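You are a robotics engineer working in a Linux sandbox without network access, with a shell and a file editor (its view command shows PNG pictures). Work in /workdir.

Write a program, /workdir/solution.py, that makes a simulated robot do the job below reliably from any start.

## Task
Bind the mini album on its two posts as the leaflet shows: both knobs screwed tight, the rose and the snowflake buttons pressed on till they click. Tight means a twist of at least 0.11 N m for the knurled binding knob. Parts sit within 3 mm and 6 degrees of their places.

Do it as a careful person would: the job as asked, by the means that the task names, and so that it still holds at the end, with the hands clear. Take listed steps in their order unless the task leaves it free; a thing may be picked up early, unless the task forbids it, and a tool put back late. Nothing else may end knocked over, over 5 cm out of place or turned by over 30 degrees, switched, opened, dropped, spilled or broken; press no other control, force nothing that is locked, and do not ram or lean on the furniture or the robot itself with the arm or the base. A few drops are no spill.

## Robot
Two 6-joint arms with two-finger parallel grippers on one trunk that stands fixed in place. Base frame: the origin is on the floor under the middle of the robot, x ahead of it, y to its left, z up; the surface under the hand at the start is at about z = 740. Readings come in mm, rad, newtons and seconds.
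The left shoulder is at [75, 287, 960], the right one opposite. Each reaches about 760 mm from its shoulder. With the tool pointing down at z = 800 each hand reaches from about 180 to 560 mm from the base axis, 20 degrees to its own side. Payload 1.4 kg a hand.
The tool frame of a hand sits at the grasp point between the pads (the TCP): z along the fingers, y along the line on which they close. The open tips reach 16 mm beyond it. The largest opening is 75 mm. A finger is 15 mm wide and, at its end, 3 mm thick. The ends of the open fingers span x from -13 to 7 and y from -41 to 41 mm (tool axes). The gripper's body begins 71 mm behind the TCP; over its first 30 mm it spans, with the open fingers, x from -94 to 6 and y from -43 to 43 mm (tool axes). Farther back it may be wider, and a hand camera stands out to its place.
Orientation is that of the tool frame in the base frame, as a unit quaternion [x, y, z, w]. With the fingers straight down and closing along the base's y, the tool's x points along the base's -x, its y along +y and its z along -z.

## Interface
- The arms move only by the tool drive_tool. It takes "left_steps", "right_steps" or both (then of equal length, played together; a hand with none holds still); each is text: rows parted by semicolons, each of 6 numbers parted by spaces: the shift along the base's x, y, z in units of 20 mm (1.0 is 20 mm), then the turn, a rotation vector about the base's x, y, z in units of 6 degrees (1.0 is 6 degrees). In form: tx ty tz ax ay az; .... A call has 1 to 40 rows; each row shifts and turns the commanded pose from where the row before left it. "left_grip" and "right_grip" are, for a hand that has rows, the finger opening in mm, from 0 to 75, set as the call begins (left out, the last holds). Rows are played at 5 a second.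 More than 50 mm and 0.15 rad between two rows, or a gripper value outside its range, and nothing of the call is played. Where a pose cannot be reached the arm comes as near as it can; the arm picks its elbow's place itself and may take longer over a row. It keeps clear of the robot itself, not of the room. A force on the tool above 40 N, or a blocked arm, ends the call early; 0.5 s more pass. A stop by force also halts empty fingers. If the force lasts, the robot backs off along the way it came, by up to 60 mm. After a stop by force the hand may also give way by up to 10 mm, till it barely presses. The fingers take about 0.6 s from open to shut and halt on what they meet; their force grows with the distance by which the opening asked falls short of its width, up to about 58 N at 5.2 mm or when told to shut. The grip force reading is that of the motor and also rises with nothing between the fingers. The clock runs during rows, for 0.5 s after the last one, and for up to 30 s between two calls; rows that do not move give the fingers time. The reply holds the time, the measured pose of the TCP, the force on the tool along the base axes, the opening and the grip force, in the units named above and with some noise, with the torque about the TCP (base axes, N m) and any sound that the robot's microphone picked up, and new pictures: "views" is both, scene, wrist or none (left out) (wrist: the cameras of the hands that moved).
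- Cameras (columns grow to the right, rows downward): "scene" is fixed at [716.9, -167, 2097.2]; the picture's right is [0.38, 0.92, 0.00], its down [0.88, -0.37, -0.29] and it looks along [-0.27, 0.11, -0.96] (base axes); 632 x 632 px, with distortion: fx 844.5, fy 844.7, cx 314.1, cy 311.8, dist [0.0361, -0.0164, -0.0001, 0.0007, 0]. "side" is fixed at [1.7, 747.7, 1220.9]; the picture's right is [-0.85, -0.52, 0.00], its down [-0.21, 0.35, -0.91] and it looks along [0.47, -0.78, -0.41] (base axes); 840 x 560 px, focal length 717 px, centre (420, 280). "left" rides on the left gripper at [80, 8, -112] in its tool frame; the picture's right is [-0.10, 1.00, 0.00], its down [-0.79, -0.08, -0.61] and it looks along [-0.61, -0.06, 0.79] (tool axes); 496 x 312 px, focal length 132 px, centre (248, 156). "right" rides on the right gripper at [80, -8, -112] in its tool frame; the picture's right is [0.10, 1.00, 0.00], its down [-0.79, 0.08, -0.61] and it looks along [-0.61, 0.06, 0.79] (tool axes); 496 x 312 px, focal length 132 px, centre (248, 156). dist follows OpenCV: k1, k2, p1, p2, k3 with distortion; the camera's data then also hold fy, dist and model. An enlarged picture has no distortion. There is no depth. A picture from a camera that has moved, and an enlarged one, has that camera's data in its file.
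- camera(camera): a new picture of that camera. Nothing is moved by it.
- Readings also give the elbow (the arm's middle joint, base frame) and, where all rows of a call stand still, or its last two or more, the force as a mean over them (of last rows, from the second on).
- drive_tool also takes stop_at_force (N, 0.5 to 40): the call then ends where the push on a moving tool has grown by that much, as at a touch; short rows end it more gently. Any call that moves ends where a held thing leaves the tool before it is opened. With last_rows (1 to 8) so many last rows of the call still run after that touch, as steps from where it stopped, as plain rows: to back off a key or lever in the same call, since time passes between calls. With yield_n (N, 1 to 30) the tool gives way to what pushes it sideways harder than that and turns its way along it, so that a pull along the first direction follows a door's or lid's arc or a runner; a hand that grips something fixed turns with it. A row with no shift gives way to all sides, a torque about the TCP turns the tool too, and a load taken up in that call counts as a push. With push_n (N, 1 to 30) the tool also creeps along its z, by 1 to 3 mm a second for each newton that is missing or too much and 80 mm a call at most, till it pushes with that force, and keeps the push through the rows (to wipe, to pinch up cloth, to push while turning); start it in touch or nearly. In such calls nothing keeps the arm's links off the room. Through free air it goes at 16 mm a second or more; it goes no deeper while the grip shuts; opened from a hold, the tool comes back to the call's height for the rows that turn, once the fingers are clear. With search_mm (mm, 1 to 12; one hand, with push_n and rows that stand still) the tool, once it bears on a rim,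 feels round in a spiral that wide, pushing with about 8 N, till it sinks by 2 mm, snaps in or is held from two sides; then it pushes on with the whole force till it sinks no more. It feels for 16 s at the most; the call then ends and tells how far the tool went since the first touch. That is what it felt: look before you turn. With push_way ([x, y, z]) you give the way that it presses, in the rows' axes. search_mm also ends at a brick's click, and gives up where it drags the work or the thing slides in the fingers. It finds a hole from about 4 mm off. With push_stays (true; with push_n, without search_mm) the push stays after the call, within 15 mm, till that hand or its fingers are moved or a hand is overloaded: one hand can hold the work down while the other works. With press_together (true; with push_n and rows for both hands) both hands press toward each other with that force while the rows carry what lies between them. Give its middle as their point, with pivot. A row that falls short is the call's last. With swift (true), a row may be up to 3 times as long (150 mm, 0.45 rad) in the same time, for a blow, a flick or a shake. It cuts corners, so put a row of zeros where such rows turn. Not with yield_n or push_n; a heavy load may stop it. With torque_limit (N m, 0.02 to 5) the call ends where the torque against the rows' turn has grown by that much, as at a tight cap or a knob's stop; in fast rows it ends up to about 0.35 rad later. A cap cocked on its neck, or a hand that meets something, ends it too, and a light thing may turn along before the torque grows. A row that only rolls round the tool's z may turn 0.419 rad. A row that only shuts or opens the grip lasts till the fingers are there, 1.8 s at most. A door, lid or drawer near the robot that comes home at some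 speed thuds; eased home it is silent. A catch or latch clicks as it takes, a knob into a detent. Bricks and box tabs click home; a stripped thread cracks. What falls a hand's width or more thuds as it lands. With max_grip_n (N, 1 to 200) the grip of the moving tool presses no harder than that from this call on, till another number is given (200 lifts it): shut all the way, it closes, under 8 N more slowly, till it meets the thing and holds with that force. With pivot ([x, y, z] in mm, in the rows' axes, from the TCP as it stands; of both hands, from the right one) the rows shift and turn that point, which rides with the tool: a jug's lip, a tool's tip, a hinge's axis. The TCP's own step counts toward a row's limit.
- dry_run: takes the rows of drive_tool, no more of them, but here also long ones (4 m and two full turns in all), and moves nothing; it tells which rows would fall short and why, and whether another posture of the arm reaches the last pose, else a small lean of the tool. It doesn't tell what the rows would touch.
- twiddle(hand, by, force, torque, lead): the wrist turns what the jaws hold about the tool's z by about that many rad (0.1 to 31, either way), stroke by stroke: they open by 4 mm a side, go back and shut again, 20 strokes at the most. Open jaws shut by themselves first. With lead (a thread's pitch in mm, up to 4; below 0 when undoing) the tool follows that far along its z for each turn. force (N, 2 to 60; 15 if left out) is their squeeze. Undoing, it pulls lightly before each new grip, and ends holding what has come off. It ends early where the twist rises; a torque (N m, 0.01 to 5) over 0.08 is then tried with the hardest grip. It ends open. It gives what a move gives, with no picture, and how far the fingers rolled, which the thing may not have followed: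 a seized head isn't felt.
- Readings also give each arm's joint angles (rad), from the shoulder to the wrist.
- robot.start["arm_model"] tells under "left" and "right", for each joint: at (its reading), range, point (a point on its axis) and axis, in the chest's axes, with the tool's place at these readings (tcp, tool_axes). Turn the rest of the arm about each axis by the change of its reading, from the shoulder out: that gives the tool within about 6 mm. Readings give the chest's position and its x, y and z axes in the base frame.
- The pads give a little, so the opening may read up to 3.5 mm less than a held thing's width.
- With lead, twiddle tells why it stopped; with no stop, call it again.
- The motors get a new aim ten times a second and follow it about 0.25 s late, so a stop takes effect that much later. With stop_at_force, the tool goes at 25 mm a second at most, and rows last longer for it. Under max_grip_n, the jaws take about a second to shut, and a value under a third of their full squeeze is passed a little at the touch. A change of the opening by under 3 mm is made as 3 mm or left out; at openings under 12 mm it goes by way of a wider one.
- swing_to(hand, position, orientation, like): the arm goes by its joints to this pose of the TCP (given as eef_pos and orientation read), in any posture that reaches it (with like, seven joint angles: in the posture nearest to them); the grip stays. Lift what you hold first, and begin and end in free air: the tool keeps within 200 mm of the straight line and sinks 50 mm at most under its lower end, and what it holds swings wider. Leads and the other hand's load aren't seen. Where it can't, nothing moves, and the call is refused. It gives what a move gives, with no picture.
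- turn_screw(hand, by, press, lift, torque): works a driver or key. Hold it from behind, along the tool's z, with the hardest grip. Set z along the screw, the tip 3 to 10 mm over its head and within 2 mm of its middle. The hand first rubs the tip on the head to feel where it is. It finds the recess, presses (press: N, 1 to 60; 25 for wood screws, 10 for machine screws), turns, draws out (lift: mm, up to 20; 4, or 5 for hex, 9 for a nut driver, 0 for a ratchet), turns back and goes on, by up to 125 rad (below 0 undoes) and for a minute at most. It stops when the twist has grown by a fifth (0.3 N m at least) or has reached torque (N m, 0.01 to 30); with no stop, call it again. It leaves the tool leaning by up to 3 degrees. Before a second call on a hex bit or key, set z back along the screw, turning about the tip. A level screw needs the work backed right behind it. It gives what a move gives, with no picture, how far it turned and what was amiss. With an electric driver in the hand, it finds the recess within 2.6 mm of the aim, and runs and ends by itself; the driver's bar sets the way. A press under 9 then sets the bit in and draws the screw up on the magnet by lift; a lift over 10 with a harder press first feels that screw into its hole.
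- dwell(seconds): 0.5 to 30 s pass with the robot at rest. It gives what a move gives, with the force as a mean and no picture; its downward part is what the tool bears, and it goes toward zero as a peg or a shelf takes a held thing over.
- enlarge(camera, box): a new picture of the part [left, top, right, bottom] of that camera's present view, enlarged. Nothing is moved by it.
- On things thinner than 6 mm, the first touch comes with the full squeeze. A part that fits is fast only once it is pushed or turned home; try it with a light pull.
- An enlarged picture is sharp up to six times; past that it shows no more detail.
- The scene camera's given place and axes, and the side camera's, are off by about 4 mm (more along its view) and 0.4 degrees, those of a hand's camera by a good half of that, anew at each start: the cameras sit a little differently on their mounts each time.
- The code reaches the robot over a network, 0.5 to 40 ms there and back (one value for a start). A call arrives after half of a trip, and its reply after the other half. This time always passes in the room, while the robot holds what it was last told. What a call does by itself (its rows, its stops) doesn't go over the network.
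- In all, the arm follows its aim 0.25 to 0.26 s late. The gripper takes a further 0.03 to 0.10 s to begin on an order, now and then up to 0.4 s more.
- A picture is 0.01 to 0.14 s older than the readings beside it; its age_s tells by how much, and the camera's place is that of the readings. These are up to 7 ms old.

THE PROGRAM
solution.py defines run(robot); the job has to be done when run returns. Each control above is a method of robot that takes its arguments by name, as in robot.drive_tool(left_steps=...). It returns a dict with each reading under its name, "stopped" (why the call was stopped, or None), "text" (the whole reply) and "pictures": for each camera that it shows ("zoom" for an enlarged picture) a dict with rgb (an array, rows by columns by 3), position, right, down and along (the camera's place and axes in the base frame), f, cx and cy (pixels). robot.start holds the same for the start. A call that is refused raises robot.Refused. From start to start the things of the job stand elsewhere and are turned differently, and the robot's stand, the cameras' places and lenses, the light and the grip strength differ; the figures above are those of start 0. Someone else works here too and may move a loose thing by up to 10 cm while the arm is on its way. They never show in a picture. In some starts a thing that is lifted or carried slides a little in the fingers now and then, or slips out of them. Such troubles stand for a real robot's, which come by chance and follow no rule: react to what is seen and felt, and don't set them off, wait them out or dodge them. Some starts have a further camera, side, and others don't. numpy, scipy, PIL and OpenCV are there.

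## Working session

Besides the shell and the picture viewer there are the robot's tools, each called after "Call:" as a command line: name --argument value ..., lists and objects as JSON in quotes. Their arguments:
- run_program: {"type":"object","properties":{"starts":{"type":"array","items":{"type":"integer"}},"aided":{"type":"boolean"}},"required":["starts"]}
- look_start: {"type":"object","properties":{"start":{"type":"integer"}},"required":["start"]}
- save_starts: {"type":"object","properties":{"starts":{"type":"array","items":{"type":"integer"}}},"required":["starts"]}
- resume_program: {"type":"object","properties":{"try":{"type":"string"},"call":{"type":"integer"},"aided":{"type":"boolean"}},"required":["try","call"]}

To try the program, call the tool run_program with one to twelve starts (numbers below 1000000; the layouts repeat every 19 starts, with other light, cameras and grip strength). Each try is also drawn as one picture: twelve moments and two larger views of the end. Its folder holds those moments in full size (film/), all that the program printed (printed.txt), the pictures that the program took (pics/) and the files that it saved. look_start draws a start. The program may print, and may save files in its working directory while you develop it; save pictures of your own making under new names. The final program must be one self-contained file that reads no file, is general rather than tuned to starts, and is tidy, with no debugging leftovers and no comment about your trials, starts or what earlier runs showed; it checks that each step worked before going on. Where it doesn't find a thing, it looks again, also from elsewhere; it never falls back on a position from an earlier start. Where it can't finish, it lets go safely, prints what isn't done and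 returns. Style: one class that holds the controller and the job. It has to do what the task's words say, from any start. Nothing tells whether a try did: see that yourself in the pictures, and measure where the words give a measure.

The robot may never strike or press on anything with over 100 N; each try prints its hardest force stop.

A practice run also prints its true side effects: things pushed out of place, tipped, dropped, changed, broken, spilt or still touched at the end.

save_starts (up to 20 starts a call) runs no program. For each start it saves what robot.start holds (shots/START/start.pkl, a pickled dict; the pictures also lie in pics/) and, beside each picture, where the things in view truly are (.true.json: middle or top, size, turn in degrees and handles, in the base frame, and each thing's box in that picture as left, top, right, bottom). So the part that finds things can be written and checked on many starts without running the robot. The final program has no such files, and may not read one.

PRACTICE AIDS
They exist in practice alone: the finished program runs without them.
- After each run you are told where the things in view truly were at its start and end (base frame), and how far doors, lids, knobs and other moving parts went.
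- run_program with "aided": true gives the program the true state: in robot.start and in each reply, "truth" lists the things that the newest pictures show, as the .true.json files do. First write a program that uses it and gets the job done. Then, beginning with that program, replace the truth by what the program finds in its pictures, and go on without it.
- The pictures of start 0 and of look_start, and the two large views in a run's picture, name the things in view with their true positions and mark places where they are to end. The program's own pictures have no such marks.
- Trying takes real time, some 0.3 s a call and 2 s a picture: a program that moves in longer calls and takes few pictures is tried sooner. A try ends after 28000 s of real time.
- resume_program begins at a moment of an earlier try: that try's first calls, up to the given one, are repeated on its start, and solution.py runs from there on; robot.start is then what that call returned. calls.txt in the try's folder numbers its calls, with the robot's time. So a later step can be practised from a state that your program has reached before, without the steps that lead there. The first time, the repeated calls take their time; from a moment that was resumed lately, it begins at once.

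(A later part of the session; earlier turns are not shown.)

```bash
cd /workdir && cat src/c_parts.py src/d_arm.py
```

```text
# ---------------------------------------------------------------- the things of the job
# Each part's frame has its origin under its middle, x towards the bound edge and y along it.

TABLE, RAILS = 740.0, 752.0
POSTS = np.array([(20.5, 36, 45), (20.5, -36, 45)])
TABS = {'purple': -40, 'teal': -20, 'white': 0, 'red': 20, 'green': 40}
# How the colour changes from a sheet's face to whatever lies beside it.
FACES = {'purple': (0, .7, -.7), 'teal': (.8, -.4, -.4), 'white': DARKER, 'red': (-.7, .7, 0), 'green': (.7, -.7, 0),
         'cover': YELLOWER}


def jig_model(stack=0.0):
    rows = [rectangle(-49.6, 49.6, -79.5, 79.5, -1.2, cut=4, drop=10.1, change=BLUER, weight=.4)]
    for s in (1, -1):
        bracket = s * np.array([(31.5, 40), (37.03, 40), (37.03, 63.53), (-37.03, 63.53), (-37.03, 40), (-31.5, 40)])
        rows += [chain(bracket, 3, cut=.7, drop=3, change=LIGHTER, step=2),
                 edge((30.45 * s, -38 * s, 2.5), (30.45 * s, 38 * s, 2.5), change=YELLOWER),
                 rod(20.5, 36 * s, stack + 6, 37, 2.2, change=BLUER, weight=.4),
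                 ring(0, 71.9 * s, -.1, 3.1, change=YELLOWER)]
    return np.vstack(rows)


def sheet_model(kind):
    if kind == 'spacer':
        return np.vstack([rectangle(-8, 8, -55, 55, 4, cut=2, drop=drop, step=2, weight=.6) for drop in (0, 4)]
                         + [ring(0, y, 4, 2.82, weight=1.5) for y in (36, -36)])
    face = FACES[kind]
    rim = np.vstack([rectangle(-25, 25, -55, 55, 2.5, cut=4, drop=2.5, weight=.5),
                     rectangle(-25, 25, -55, 55, 2.5, cut=4, change=face)])
    holes = [ring(17, y, 2.5, 2.85, change=np.negative(face), weight=1.5) for y in (36, -36)]
    if kind == 'cover':
        return np.vstack([rim, *holes])
    y = TABS[kind]
    rim = rim[(rim[:, 0] > -24) | (np.abs(rim[:, 1] - y) > 11)]
    tab = edge((-32, y + 7, 2.5), (-32, y - 7, 2.5), change=face, step=2)
    pad = rectangle(-21, 5, -44, 44, 6.5, change=ANY if kind == 'white' else DARKER, weight=.6)
    return np.vstack([rim, tab, pad, *holes])


def finger_model(width):
    """Outline of both fingertips in the tool's frame."""
    half, rows = width / 2 + .1, []
    corners = np.array([(-22.5, half, -2), (-6.7, half, 16), (4.4, half, 16), (4.4, half + 2.7, 16), (4.4, half + 6.3, -4)])
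    for a, b in zip(corners, corners[1:]):
        cut = (b - a) / size(b - a) / 2
        rows += [edge(a + cut, b - cut, change=LIGHTER, step=1),
                 edge((b - cut) * (1, -1, 1), (a + cut) * (1, -1, 1), change=LIGHTER, step=1)]
    return np.vstack(rows)


# A finger in two convex pieces, from its inner face outwards.
FINGER = [np.array([(x, y, z) for z, back, front, thick in slices for x in (back, front) for y in (0, thick)])
          for slices in (((16, -6.7, 4.4, 2.7), (-8, -28, 5, 7.5)), ((-8, -28, 5, 7.5), (-72, -85, 7, 32)))]
FINGER_CORNER = np.array([4.4, 0, 16])

# ---------------------------------------------------------------- the arms

JOINTS = [0, 1, 3, 4, 5, 6]
FRICTION = np.array([6, 14, 11, 11, 8, 8]) / 1000
PLAY = np.array([2.7, 1.4, 1.1, .4, 1.2, .3]) / 1000
# Doubt about what the readings hide: the stand, joint zeros, sag, play, the tool's seat, and a local rest.
DOUBT = np.r_[[15] * 3, [.008] * 3, [.05] * 6, [.02] * 6, [.001] * 6, [1.5] * 3, [.004] * 3, .5, .5, .6, [.0015] * 3]
ELBOW_LIMIT = .6
FINGERS_DOWN = np.diag([-1., 1, -1, 1])


class AlbumBinder:
    """Controller and job. The world frame is the base frame as the scene camera sees it."""

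    def __init__(self, robot):
        self.robot = robot
        self.reading = robot.start
        self.left, self.right = self.new_arm('left', 1), self.new_arm('right', -1)
        self.jig = None

    # ------------------------------------------------------------ kinematics

    def new_arm(self, name, side):
        start = self.robot.start
        model, chest = start['arm_model'][name], frame(start['chest position'])
        axes = np.array(model['axis'])[JOINTS]
        tool_axes = Rotation.from_matrix(np.array(model['tool_axes']).T).as_matrix()
        arm = SimpleNamespace(
            name=name, side=side, zero=np.array(model['at'])[JOINTS], range=np.array(model['range'])[JOINTS],
            points=put(chest, np.array(model['point'])[JOINTS]), axes=axes / np.linalg.norm(axes, axis=1)[:, None],
            home=chest @ frame(model['tcp'], tool_axes), play=np.zeros(6), way=np.zeros(6), grip=75.0,
            hidden=np.r_[np.zeros(18), -PLAY, np.zeros(12)], doubt=np.diag(DOUBT ** 2), looked_from=None,
            lag=np.c_[np.zeros(6), FRICTION, np.zeros(6)], lag_doubt=np.array([np.diag([.008, .002, .008]) ** 2] * 6))
        arm.q, arm.command = arm.zero.copy(), arm.home.copy()
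        arm.picture = start['pictures'][name]
        arm.mount = inv(arm.home) @ camera_pose(arm.picture)
        return arm

    @staticmethod
    def linkage(arm, q):
        """Tool pose that the motors read at q, its Jacobian, and the lever of the hand's weight on each joint."""
        R, t, axes, points = np.eye(3), np.zeros(3), np.zeros((6, 3)), np.zeros((6, 3))
        for i in range(6):
            axes[i], points[i] = R @ arm.axes[i], R @ arm.points[i] + t
            R = R @ rot(arm.axes[i] * (q[i] - arm.zero[i]))
            t = points[i] - R @ arm.points[i]
        T = frame(t, R) @ arm.home
        lever = np.cross(axes, put(T, (-44, 0, -140)) - points)[:, 2] / 400
        return T, np.vstack([np.cross(axes, T[:3, 3] - points).T, axes.T]), lever

    def true_tool(self, arm, q, play):
        """Where the tool truly is at motor angles q, with the Jacobians by q and by the hidden errors."""
        stand, zero, sag, slack, seat, rest = arm.hidden.reshape(6, 6)
        lever = self.linkage(arm, q)[2]
        T, J, _ = self.linkage(arm, q + zero + sag * lever + slack * play)
        swing = T[:3, 3] - arm.points[0]
        T = moved(T @ twist(seat + rest), np.r_[stand[:3] + np.cross(stand[3:], swing), stand[3:]])
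        by_stand, by_seat = np.eye(6), np.kron(np.eye(2), T[:3, :3])
        by_stand[:3, 3:] = -skew(swing)
        return T, J, np.hstack([by_stand, J, J * lever, J * play, by_seat, by_seat])

    def tool(self, arm):
        return self.true_tool(arm, arm.q, arm.play)[0]

    def solve(self, arm, target, q, play=None):
        """Motor angles near q for a true pose, or for a read pose if no play is given; and the miss in mm."""
        weight = np.array([1, 1, 1, 200, 200, 200.])
        for _ in range(40):
            T, J = (self.linkage(arm, q) if play is None else self.true_tool(arm, q, play))[:2]
            error, J = gap(T, target) * weight, J * weight[:, None]
            if size(error) < .02:
                break
            step = np.linalg.solve(J.T @ J + (4 + 3 * size(error)) * np.eye(6), J.T @ error)
            q = np.clip(q + step / max(1, np.abs(step).max() / .4), arm.range[:, 0] + .03, arm.range[:, 1] - .03)
        return q, size(error)

    def reaches(self, arm, *poses):
        q = np.array([np.arctan2(300 - arm.side * poses[0][1, 3], poses[0][0, 3] - 60), .8, 1.3, .9, 1.4, -1.])
        for T in poses:
            q, miss = self.solve(arm, T, q, np.zeros(6))
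            if miss > .5 or q[2] < ELBOW_LIMIT:
                return False
        return True

    def note(self, reply):
        """Takes in a reply: the motor angles that best suit both the joint and the pose readings."""
        self.reading = reply
        weight = np.array([5, 5, 5, 1000, 1000, 1000.])
        for arm in (self.left, self.right):
            q = self.read(arm, 'joint angles')[JOINTS]
            T, J, _ = self.linkage(arm, q)
            pose = frame(self.read(arm, 'eef_pos'), Rotation.from_quat(self.read(arm, 'orientation')).as_matrix())
            J = J * weight[:, None]
            q += np.linalg.solve(J.T @ J + 1e6 * np.eye(6), J.T @ (weight * gap(T, pose)))
            arm.play = np.clip(arm.play + np.where(np.abs(q - arm.q) > .001, q - arm.q, 0) / .0027, -1, 1)
            arm.q = q
        return reply

    def read(self, arm, what):
        return np.array(self.reading[f'{arm.name}_{what}'])

    # ------------------------------------------------------------ motion

    def send(self, arm, commands, grip=None, **options):
        """Plays commanded motor angles, five a second."""
        rows, last = [], arm.command
        for q in commands:
            T = self.linkage(arm, q)[0]
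            step = gap(last, T)
            count = int(max(size(step[:3]) / 48, size(step[3:]) / .145)) + 1
            rows += [np.r_[step[:3] / 20, np.degrees(step[3:]) / 6] / count] * count
            last = T
        if grip is not None:
            arm.grip = options[arm.name + '_grip'] = float(np.clip(grip, 0, 75))
        for first in range(0, len(rows), 40):
            options[arm.name + '_steps'] = ';'.join(' '.join(f'{v:.6f}' for v in row) for row in rows[first:first + 40])
            reply = self.note(self.robot.drive_tool(**options))
            if reply['stopped']:
                arm.command = self.linkage(arm, arm.q)[0]
                return reply['stopped']
        arm.command = last
        return None

    def lead(self, arm, q, way):
        """How far the command must lie ahead of q, against friction and weight, when the joints move that way."""
        return (arm.lag * np.c_[np.ones(6), way, self.linkage(arm, q)[2]]).sum(1)

    def learn_lag(self, arm, command, way):
        features = np.c_[np.ones(6), way, self.linkage(arm, arm.q)[2]]
        for j in np.flatnonzero(np.abs(way) == 1):
            f, P = features[j], arm.lag_doubt[j] + np.diag([.0007 ** 2, 0, 0])
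            gain = P @ f / (f @ P @ f + .003 ** 2)
            arm.lag[j] += gain * np.clip(command[j] - arm.q[j] - arm.lag[j] @ f, -.012, .012)
            arm.lag_doubt[j] = P - np.outer(gain, f @ P)

    def follow(self, arm, poses, grip=None, free=True, **options):
        """Leads the tool through true poses, one each fifth of a second."""
        q, way, commands, went = arm.q, arm.way, [], np.zeros(6)
        for T in poses:
            ahead = self.solve(arm, T, q, way)[0]
            way = np.clip(way + (ahead - q) / .004, -1, 1)
            went = np.where(went * (ahead - q) < 0, 0, went) + ahead - q
            q = ahead
            commands.append(q + self.lead(arm, q, way))
        stopped = self.send(arm, commands + commands[-1:], grip, **options)
        arm.way = way
        if free and not stopped:
            self.learn_lag(arm, commands[-1], np.where(np.abs(went) > .025, way, 0))
        return stopped

    def glide(self, arm, *targets, speed=200, **options):
        """Straight moves through the targets, eased at both ends."""
        corners = [self.tool(arm), *targets]
        legs = [gap(a, b) for a, b in zip(corners, corners[1:])]
        ends = np.cumsum([0] + [max(size(leg[:3]), 250 * size(leg[3:]), 1e-3) for leg in legs])
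        count = int(ends[-1] / speed * 5 * 1.4) + 4
        poses = []
        for t in np.arange(1, count + 1) / count:
            s = ends[-1] * t * t * (3 - 2 * t)
            i = min(np.searchsorted(ends, s, 'right'), len(legs)) - 1
            poses.append(moved(corners[i], legs[i] * (s - ends[i]) / (ends[i + 1] - ends[i])))
        return self.follow(arm, poses, **options)

    def hold_still(self, arm, rows=1, **options):
        command = self.solve(arm, arm.command, arm.q)[0]
        return self.send(arm, [command] * rows, **options)

    def land(self, arm, q, way, trim):
        """Backs every joint off and eases all of them onto q together, so that they stick there repeatably."""
        command = q + self.lead(arm, q, way) + trim
        back = way * (2 * arm.lag[:, 1] + .014)
        stopped = self.send(arm, [command - back * share for share in (1, 1, .6, .3, .12, .04, 0, 0)])
        arm.way, arm.play = way.copy(), way.copy()
        return stopped

    # ------------------------------------------------------------ looking with a hand camera

    def zoom(self, arm, points, margin=8):
        """Enlarged picture of the hand camera around points given in its frame."""
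        uv = pixels(arm.picture, np.asarray(points))
        full = np.array(arm.picture['rgb'].shape[1::-1])
        half = full / 2 * np.clip(((np.ptp(uv, axis=0) + 2 * margin) / full).max(), 1 / 6, 1)
        middle = np.clip((uv.min(0) + uv.max(0)) / 2, half, full - half)
        box = [int(round(v)) for v in (*(middle - half), *(middle + half))]
        return self.robot.enlarge(camera=arm.name, box=box)['pictures']['zoom']

    def camera(self, arm):
        return self.tool(arm) @ arm.mount

    def finger_solids(self, arm):
        width = float(self.read(arm, 'width'))
        return [put(inv(arm.mount), (piece + (0, width / 2, 0)) * (1, side, 1)) for piece in FINGER for side in (1, -1)]

    def age_calibration(self, arm):
        """The local rest of the calibration holds only near the place where it was seen."""
        here = self.linkage(arm, arm.q)[0]
        way = gap(here, here if arm.looked_from is None else arm.looked_from)
        keep = np.r_[np.ones(30), [np.exp(-(3 + size(way[:3]) + 200 * size(way[3:])) / 80)] * 6]
        arm.hidden *= keep
        arm.doubt = arm.doubt * np.outer(keep, keep) + np.diag((1 - keep ** 2) * DOUBT ** 2)
        arm.looked_from = here

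    def sight_jacobian(self, arm, seen):
        """World pose of a thing seen at `seen`, and how the hidden errors move it in its own axes."""
        T, _, H = self.true_tool(arm, arm.q, arm.play)
        world = T @ arm.mount @ seen
        carry = np.eye(6)
        carry[:3, 3:] = -skew(world[:3, 3] - T[:3, 3])
        return world, np.kron(np.eye(2), world[:3, :3].T) @ carry @ H

    def calibrate(self, arm, fit, known, free=()):
        """Corrects the hidden errors by a thing seen whose pose is known, but for the `free` components."""
        noise = np.linalg.inv(fit.info + 1e-6 * np.eye(6)) + np.diag([.1] * 3 + [.0008] * 3) ** 2
        used = [i for i in range(6) if i not in free]
        before = arm.hidden.copy()
        for _ in range(3):
            world, H = self.sight_jacobian(arm, fit.T)
            target = lying(*world[:2, 3], known[2, 3], heading(world)) if free else known
            H = H[used]
            gain = arm.doubt @ H.T @ np.linalg.inv(H @ arm.doubt @ H.T + noise[np.ix_(used, used)])
            arm.hidden = before + gain @ (untwist(inv(world) @ target)[used] + H @ (arm.hidden - before))
        arm.doubt = arm.doubt - gain @ H @ arm.doubt
```

```bash
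cd /workdir && cat devbase.py dbg.py build.py
```

```text
from album import *
from dbg import *
import copy
rad=np.radians
JIG={0:(490,-50),1:(540,-100),2:(490,50),3:(440,0),4:(440,0),5:(440,0),6:(440,-100),7:(540,0),8:(440,50),9:(440,50),10:(440,-100),11:(490,-50),12:(440,0),13:(490,50),14:(440,-100),15:(490,50),16:(440,-50),17:(490,50),18:(440,0)}
START=int(os.getcwd().split('start')[-1]) if 'start' in os.getcwd() else 0
def grasp(side,alpha,beta=0):
    return turn(y=-beta)@turn(x=-alpha*side)@turn(z=-side*np.pi/2)@FINGERS_DOWN@frame((0,0,-12))
class Dev(AlbumBinder):
    n=0
    def rec(s,tag,arm,pic,fits=(),hidden=None,**kw):
        s.n+=1; save(f'd{s.n:03d}_{tag}.png',draw(pic,fits,hidden=hidden))
        a=copy.copy(arm); a.picture=None
        dump('log.pkl',dict(tag=tag,arm=copy.deepcopy(a),pic=pic,fits=fits,hidden=hidden,tool=s.tool(arm),width=float(s.read(arm,'width')),**kw))
    def show(s,arm,tag,T=None):
        print(tag,'t=%.1f'%s.reading['t'],'err',sixd(gap(T,s.tool(arm))) if T is not None else '','F',s.read(arm,'force'),'w',s.read(arm,'width'),s.read(arm,'grasp_force'),s.reading['stopped'] or '',flush=True)
    def look_jig(s,arm,first=False,solids=(),pts=None,stack=0):
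        s.age_calibration(arm); M=jig_model(stack)
        T=inv(s.camera(arm))@s.jig
        pic=s.zoom(arm,put(T,block(-50,50,-80,80,0,0)) if pts is None else pts,25 if first else 6); T0=T
        hid=shade(pic,s.finger_solids(arm)+list(solids))
        if first:
            fs=[]
            for dz in(0,-8,8):
              for tx,ty in((0,0),(5,0),(-5,0),(0,5),(0,-5)):
                T1=inv(arm.mount)@turn(rad(tx),rad(ty))@arm.mount@T@frame((0,0,dz))
                fs.append(search_edges(pic,M,T1,2,40,rad(np.arange(-9,9.1,3)),step=2,hidden=hid))
            fs=[fit_edges(pic,M,T1,hidden=hid,reaches=(10,8,5,3,2,2)) for _,T1 in sorted(fs,key=lambda x:-x[0])[:3]]
            f=max(fs,key=lambda f:f.count)
        else: f=fit_edges(pic,M,T,hidden=hid,reaches=(10,8,5,3,2,2))
        print('jig',arm.name,'%.2f %d'%(f.share,f.count),sixd(untwist(inv(T0)@f.T)))
        if f.share>.55: s.calibrate(arm,f,s.jig)
        s.rec('jig',arm,pic,[f],hid,known=s.jig); return pic
    def lean(s,a,P,al,hs):
        for b in range(0,50,2):
            G=grasp(a.side,rad(al),rad(b))
            if s.reaches(a,*[raised(P,h)@G for h in hs]): return G
        return G
    def park(s,a): s.glide(a,frame((230,330*a.side,930))@grasp(a.side,rad(15)),grip=75)
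    def calib(s,a,n=5):
        for i,(dx,dy,dz,al,yaw) in enumerate([(-20,30,75,20,0),(-45,40,70,0,15),(0,30,62,30,-15),(-10,0,70,10,-5),(-10,0,110,25,20)][:n]):
            P=s.jig@lying(dx,dy*a.side,dz,rad(yaw)*a.side); T=P@s.lean(a,P,al,[0]); s.glide(a,T); s.show(a,'cal',T); s.look_jig(a,i<3)
    def look_sheet(s,a,kind,P,margin=14):
        M=sheet_model(kind); s.age_calibration(a)
        pic=s.zoom(a,put(inv(s.camera(a))@P,block(-32,25,-55,55,0,0)),margin); T0=inv(s.camera(a))@P; hid=shade(pic,s.finger_solids(a))
        sc,T1=search_edges(pic,M,T0,2,18,rad(np.arange(-6,6.1,2)),hidden=hid)
        f=fit_edges(pic,M,T1,hidden=hid); print(kind,'%.2f %.2f %d'%(sc,f.share,f.count),sixd(untwist(inv(T0)@f.T)))
        if f.share>.5: s.calibrate(a,f,P,(0,1,5))
        W=s.camera(a)@f.T; Q=lying(*W[:2,3],752,heading(W)); s.rec(kind,a,pic,[f],hid,P=Q,known=P); return Q
    def truth(s,word): return sorted([t for t in s.robot.start['truth'] if word in t['name']],key=lambda t:t['centre'][0])
    def sheet(s,t): return lying(*t['centre'][:2],752,rad(t['yaw']+90))@frame((3.5 if 'page' in t['name'] else 0,0,0))
import numpy as np, cv2, pickle, os
np.set_printoptions(precision=2,suppress=True,linewidth=190)
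def save(path,im): cv2.imwrite(path,np.ascontiguousarray(im[...,::-1]))
def draw(p,fits,k=2,hidden=None):
    im=cv2.resize(p['rgb'],None,fx=k,fy=k,interpolation=cv2.INTER_CUBIC)
    if hidden is not None: im[cv2.resize(cv2.morphologyEx(hidden,cv2.MORPH_GRADIENT,np.ones((2,2))),None,fx=k,fy=k)>160]=(255,255,0)
    for f in fits:
        for uv,ok,g in zip(f.uv,f.visible,f.good):
            if ok: cv2.circle(im,tuple(np.rint(((uv+.5)*k-.5)*8).astype(int).tolist()),6,(0,255,0) if g else (255,0,0),-1,cv2.LINE_AA,3)
    return im
def dump(name,obj):
    with open(name,'ab') as f: pickle.dump(obj,f)
def undump(name):
    out=[]
    with open(name,'rb') as f:
        while True:
            try: out.append(pickle.load(f))
            except EOFError: return out
def sixd(x): return np.r_[x[:3],np.degrees(x[3:])]
import glob
open('/workdir/album.py','w').write(''.join(open(f).read() for f in sorted(glob.glob('/workdir/src/*.py'))))
```

```bash
cd /workdir && cat runs/008_start0/solution.py; ls runs; cat solution.py; ls runs/008_start0 | head -50
```

```text
import sys; sys.path.insert(0,'/workdir')
from album import *
from dbg import *
import copy
rad=np.radians
JIG={0:(490,-50),1:(540,-100),2:(490,50),3:(440,0),4:(440,0),5:(440,0),6:(440,-100),7:(540,0),8:(440,50),9:(440,50),10:(440,-100),11:(490,-50),12:(440,0),13:(490,50),14:(440,-100),15:(490,50),16:(440,-50),17:(490,50),18:(440,0)}
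def grasp(side,alpha,beta=0):
    return turn(y=-beta)@turn(x=-alpha*side)@turn(z=-side*np.pi/2)@FINGERS_DOWN@frame((0,0,-12))
class Dev(AlbumBinder):
    n=0
    def rec(s,tag,arm,pic,fits=(),hidden=None,**kw):
        s.n+=1; save(f'd{s.n:03d}_{tag}.png',draw(pic,fits,hidden=hidden))
        a=copy.copy(arm); a.picture=None
        dump('log.pkl',dict(tag=tag,arm=copy.deepcopy(a),pic=pic,fits=fits,hidden=hidden,tool=s.tool(arm),width=float(s.read(arm,'width')),**kw))
    def show(s,arm,tag,T=None):
        print(tag,'t=%.1f'%s.reading['t'],'err',sixd(gap(T,s.tool(arm))) if T is not None else '','F',s.read(arm,'force'),'w',s.read(arm,'width'),s.read(arm,'grasp_force'),s.reading['stopped'] or '',flush=True)
    def look_jig(s,arm,first=False,solids=(),pts=None,stack=0):
        s.age_calibration(arm); M=jig_model(stack)
        T=inv(s.camera(arm))@s.jig
        pic=s.zoom(arm,put(T,block(-50,50,-80,80,0,0)) if pts is None else pts,25 if first else 6); T=inv(s.camera(arm))@s.jig; T0=T
        hid=shade(pic,s.finger_solids(arm)+list(solids))
        if first: T=search_edges(pic,M,T,2,35,rad(np.arange(-8,8.1,2)),hidden=hid)[1]
        f=fit_edges(pic,M,T,hidden=hid,reaches=(10,8,5,3,2,2))
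        print('jig',arm.name,'%.2f %d'%(f.share,f.count),sixd(untwist(inv(T0)@f.T)))
        if f.share>.55: s.calibrate(arm,f,s.jig)
        s.rec('jig',arm,pic,[f],hid); return pic
    def job(s,start):
        s.jig=lying(*JIG[start%19],752)
        tr=s.robot.start['truth']
        L,R=s.left,s.right
        for a in (L,R):
            s.glide(a,frame((230,330*a.side,930))@grasp(a.side,rad(15)))
        for a,kind,name in((L,'purple','purple album page'),(R,'spacer','spacer strip')):
            t=min([t for t in tr if t['name']==name],key=lambda t:t['centre'][0])
            for i,(dx,dy,dz,al,yaw) in enumerate([(-30,55,85,15,0),(-50,70,70,0,15),(0,50,60,30,-10)]):
                T=s.jig@lying(dx,dy*a.side,dz,rad(yaw))@grasp(a.side,rad(al)); s.glide(a,T); s.show(a,'cal',T); s.look_jig(a,i<2)
            M=sheet_model(kind); P=lying(*t['centre'][:2],752,rad(t['yaw']+90))@frame((0 if kind=='spacer' else 3.5,0,0))
            G=frame((0,0,0))@grasp(a.side,rad(20)); w=16 if kind=='spacer' else 50
            for hgt in(45,20):
                T=raised(P,hgt)@G
                s.glide(a,*([raised(P,90)@G] if hgt>30 else []),T,grip=w+22); s.show(a,'hover',T)
                s.age_calibration(a)
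                pic=s.zoom(a,put(inv(s.camera(a))@P,block(-32,25,-55,55,0,0)),14 if hgt>30 else 5); T0=inv(s.camera(a))@P; hid=shade(pic,s.finger_solids(a))
                sc,T1=search_edges(pic,M,T0,2,15,rad(np.arange(-6,6.1,2)),hidden=hid)
                f=fit_edges(pic,M,T1,hidden=hid); print(kind,'%.2f %.2f %d'%(sc,f.share,f.count),sixd(untwist(inv(T0)@f.T)))
                s.calibrate(a,f,P,(0,1,5)); W=s.camera(a)@f.T; P=lying(*W[:2,3],752,heading(W)); s.rec(kind,a,pic,[f],hid,P=P)
            T=P@G; s.glide(a,T,speed=60,grip=w+14); s.show(a,'down',T)
            s.hold_still(a,3,grip=0,max_grip_n=20); s.show(a,'shut',T); print(s.reading['text'][:600])
            held=inv(s.tool(a))@P
            s.glide(a,raised(T,70),speed=120); s.show(a,'up',raised(T,70))
            T0=inv(a.mount)@held
            pic=s.zoom(a,put(T0,block(-32,25,-55,55,0,0)),8); hid=shade(pic,s.finger_solids(a))
            sc,T1=search_edges(pic,M,T0,2,10,rad(np.arange(-6,6.1,2)),hidden=hid)
            f=fit_edges(pic,M,T1,hidden=hid); print('held','%.2f %.2f %d'%(sc,f.share,f.count),sixd(untwist(inv(T0)@f.T))); s.rec('held',a,pic,[f],hid)
            held=a.mount@f.T
            seat=s.jig@frame((20.45-(0 if kind=='spacer' else 17),0,0))
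            T=raised(seat,44.5+14)@inv(held); s.glide(a,raised(T,15),T); s.show(a,'over',T)
            sol=[put(inv(a.mount)@held,block(-w/2-(7 if w>20 else 0),w/2,-55,55,0,4))]
            pts=np.vstack(sol+[put(inv(s.camera(a))@s.jig,block(-50,50,-40,80,0,0)*(1,a.side,1))])
            s.look_jig(a,solids=sol,pts=pts)
            J=s.true_tool(a,a.q,a.play)[1]; way=np.sign(np.linalg.solve(J,[0,0,-1,0,0,0])); trim=np.zeros(6)
            for k in range(2):
                T=raised(seat,44.5+4)@inv(held)
                for i in range(5):
                    q=s.solve(a,T,a.q,way)[0]; s.land(a,q,way,trim); e=gap(T,s.tool(a)); print('  land',sixd(e),(a.q-q)*1e3)
                    trim+=(q-a.q)*(.8 if i+k==0 else .4)
                    if size(e[:2])+36*abs(e[5])<.6: break
                pic=s.look_jig(a,solids=sol,pts=pts); hid=shade(pic,s.finger_solids(a))
                f=fit_edges(pic,M,inv(a.mount)@held,hidden=hid,reaches=(3,2,2)); print('held','%.2f %d'%(f.share,f.count),sixd(untwist(inv(inv(a.mount)@held)@f.T))); s.rec('held',a,pic,[f],hid)
                print('rel',sixd(untwist(inv(seat)@s.tool(a)@held)))
            for z in(38,12):
                T=raised(seat,z)@inv(held); s.glide(a,T,speed=30,free=False); s.show(a,'insert',T)
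                pic=s.zoom(a,pts); hid=shade(pic,s.finger_solids(a))
                f=fit_edges(pic,M,inv(a.mount)@held,hidden=hid); print('held','%.2f %d'%(f.share,f.count),sixd(untwist(inv(inv(a.mount)@held)@f.T))); s.rec('ins',a,pic,[f],hid)
            s.hold_still(a,2,grip=w+10); s.show(a,'open',T); print(s.reading['text'][:600])
            s.glide(a,raised(T,60)); s.look_jig(a)
            s.glide(a,frame((230,330*a.side,930))@grasp(a.side,rad(15)),grip=75)
def run(robot):
    Dev(robot).job(int(os.getcwd().split('start')[-1]))
002_start0
003_start0
004_start0
005_start1
006_start1
006_start2
007_start1
007_start2
007_start3
007_start4
008_start0
008_start3
009_start0
009_start1
009_start13
009_start3
009_start6
009_start8
import sys; sys.path.insert(0,'/workdir')
from devbase import *
class X(Dev):
    def job(s):
        s.jig=lying(*JIG[START%19],752); L,R=s.left,s.right
        for a in (L,R): s.park(a)
        for a in (L,R):
            s.calib(a)
            for w in(75,40):
                s.hold_still(a,3,grip=w); s.rec('finger',a,s.zoom(a,put(inv(a.mount),block(-10,5,-w/2-8,w/2+8,-15,18)),3))
            s.hold_still(a,1,grip=75)
            for kind in(('white','cover','teal','red','purple','green') if a is L else('spacer',)):
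                for t in s.truth(kind)[::2]:
                    P=s.sheet(t)
                    for h,al in((55,10),(25,25)):
                        T=raised(P,h)@s.lean(a,P,al,[h]); s.glide(a,*([raised(T,20)] if h>30 else []),T); s.look_sheet(a,kind,P,14 if h>30 else 8)
                    s.glide(a,raised(T,45))
            if a is R:
                for t in s.truth('knob')+s.truth('rose')+s.truth('button'):
                    c=t['centre']; az=np.arctan2(c[1]+300,c[0]-60); P=lying(c[0],c[1],745,az+np.pi/2)
                    for al in range(15,50,5):
                        T=raised(P,35)@grasp(-1,rad(al))
                        if s.reaches(a,T,raised(T,50)) and c[0]<JIG[START%19][0]+110:
                            s.glide(a,raised(s.tool(a),50),raised(T,50),T); s.rec(t['name'].split()[-1],a,s.zoom(a,put(inv(s.camera(a))@P,block(-25,25,-25,25,0,0)),3),known=c); break
                s.glide(a,raised(s.tool(a),60))
            elif 'side' in s.robot.start['pictures']:
                sp=s.robot.start['pictures']['side']; c=put(s.jig,(-90,40,70)); y=c-sp['position']; y/=size(y); z=np.array([0,0,-1.]); z-=y*(y@z); z/=size(z)
                for sg in(1,-1):
                    T=frame(c,np.column_stack([np.cross(sg*y,z),sg*y,z]))
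                    if s.reaches(a,T):
                        s.glide(a,raised(s.tool(a),40),T,grip=0); uv=pixels(sp,put(inv(camera_pose(sp)),c))
                        s.look_jig(a)
                        for k in(70,140): s.rec('side',a,s.robot.enlarge(camera='side',box=[int(v) for v in(uv[0]-k,uv[1]-k*2/3,uv[0]+k,uv[1]+k*2/3)])['pictures']['zoom'])
                        break
            s.park(a)
def run(robot): X(robot).job()
calls.txt
d001_jig.png
d002_jig.png
d003_jig.png
d004_purple.png
d005_purple.png
d006_held.png
d007_jig.png
d008_jig.png
d009_held.png
d010_jig.png
d011_held.png
d012_ins.png
d013_ins.png
d014_jig.png
d015_jig.png
d016_jig.png
d017_jig.png
d018_spacer.png
d019_spacer.png
d020_held.png
d021_jig.png
d022_jig.png
d023_held.png
d024_jig.png
d025_held.png
d026_ins.png
d027_ins.png
d028_jig.png
film
film.png
log.pkl
pics
printed.txt
solution.py
```

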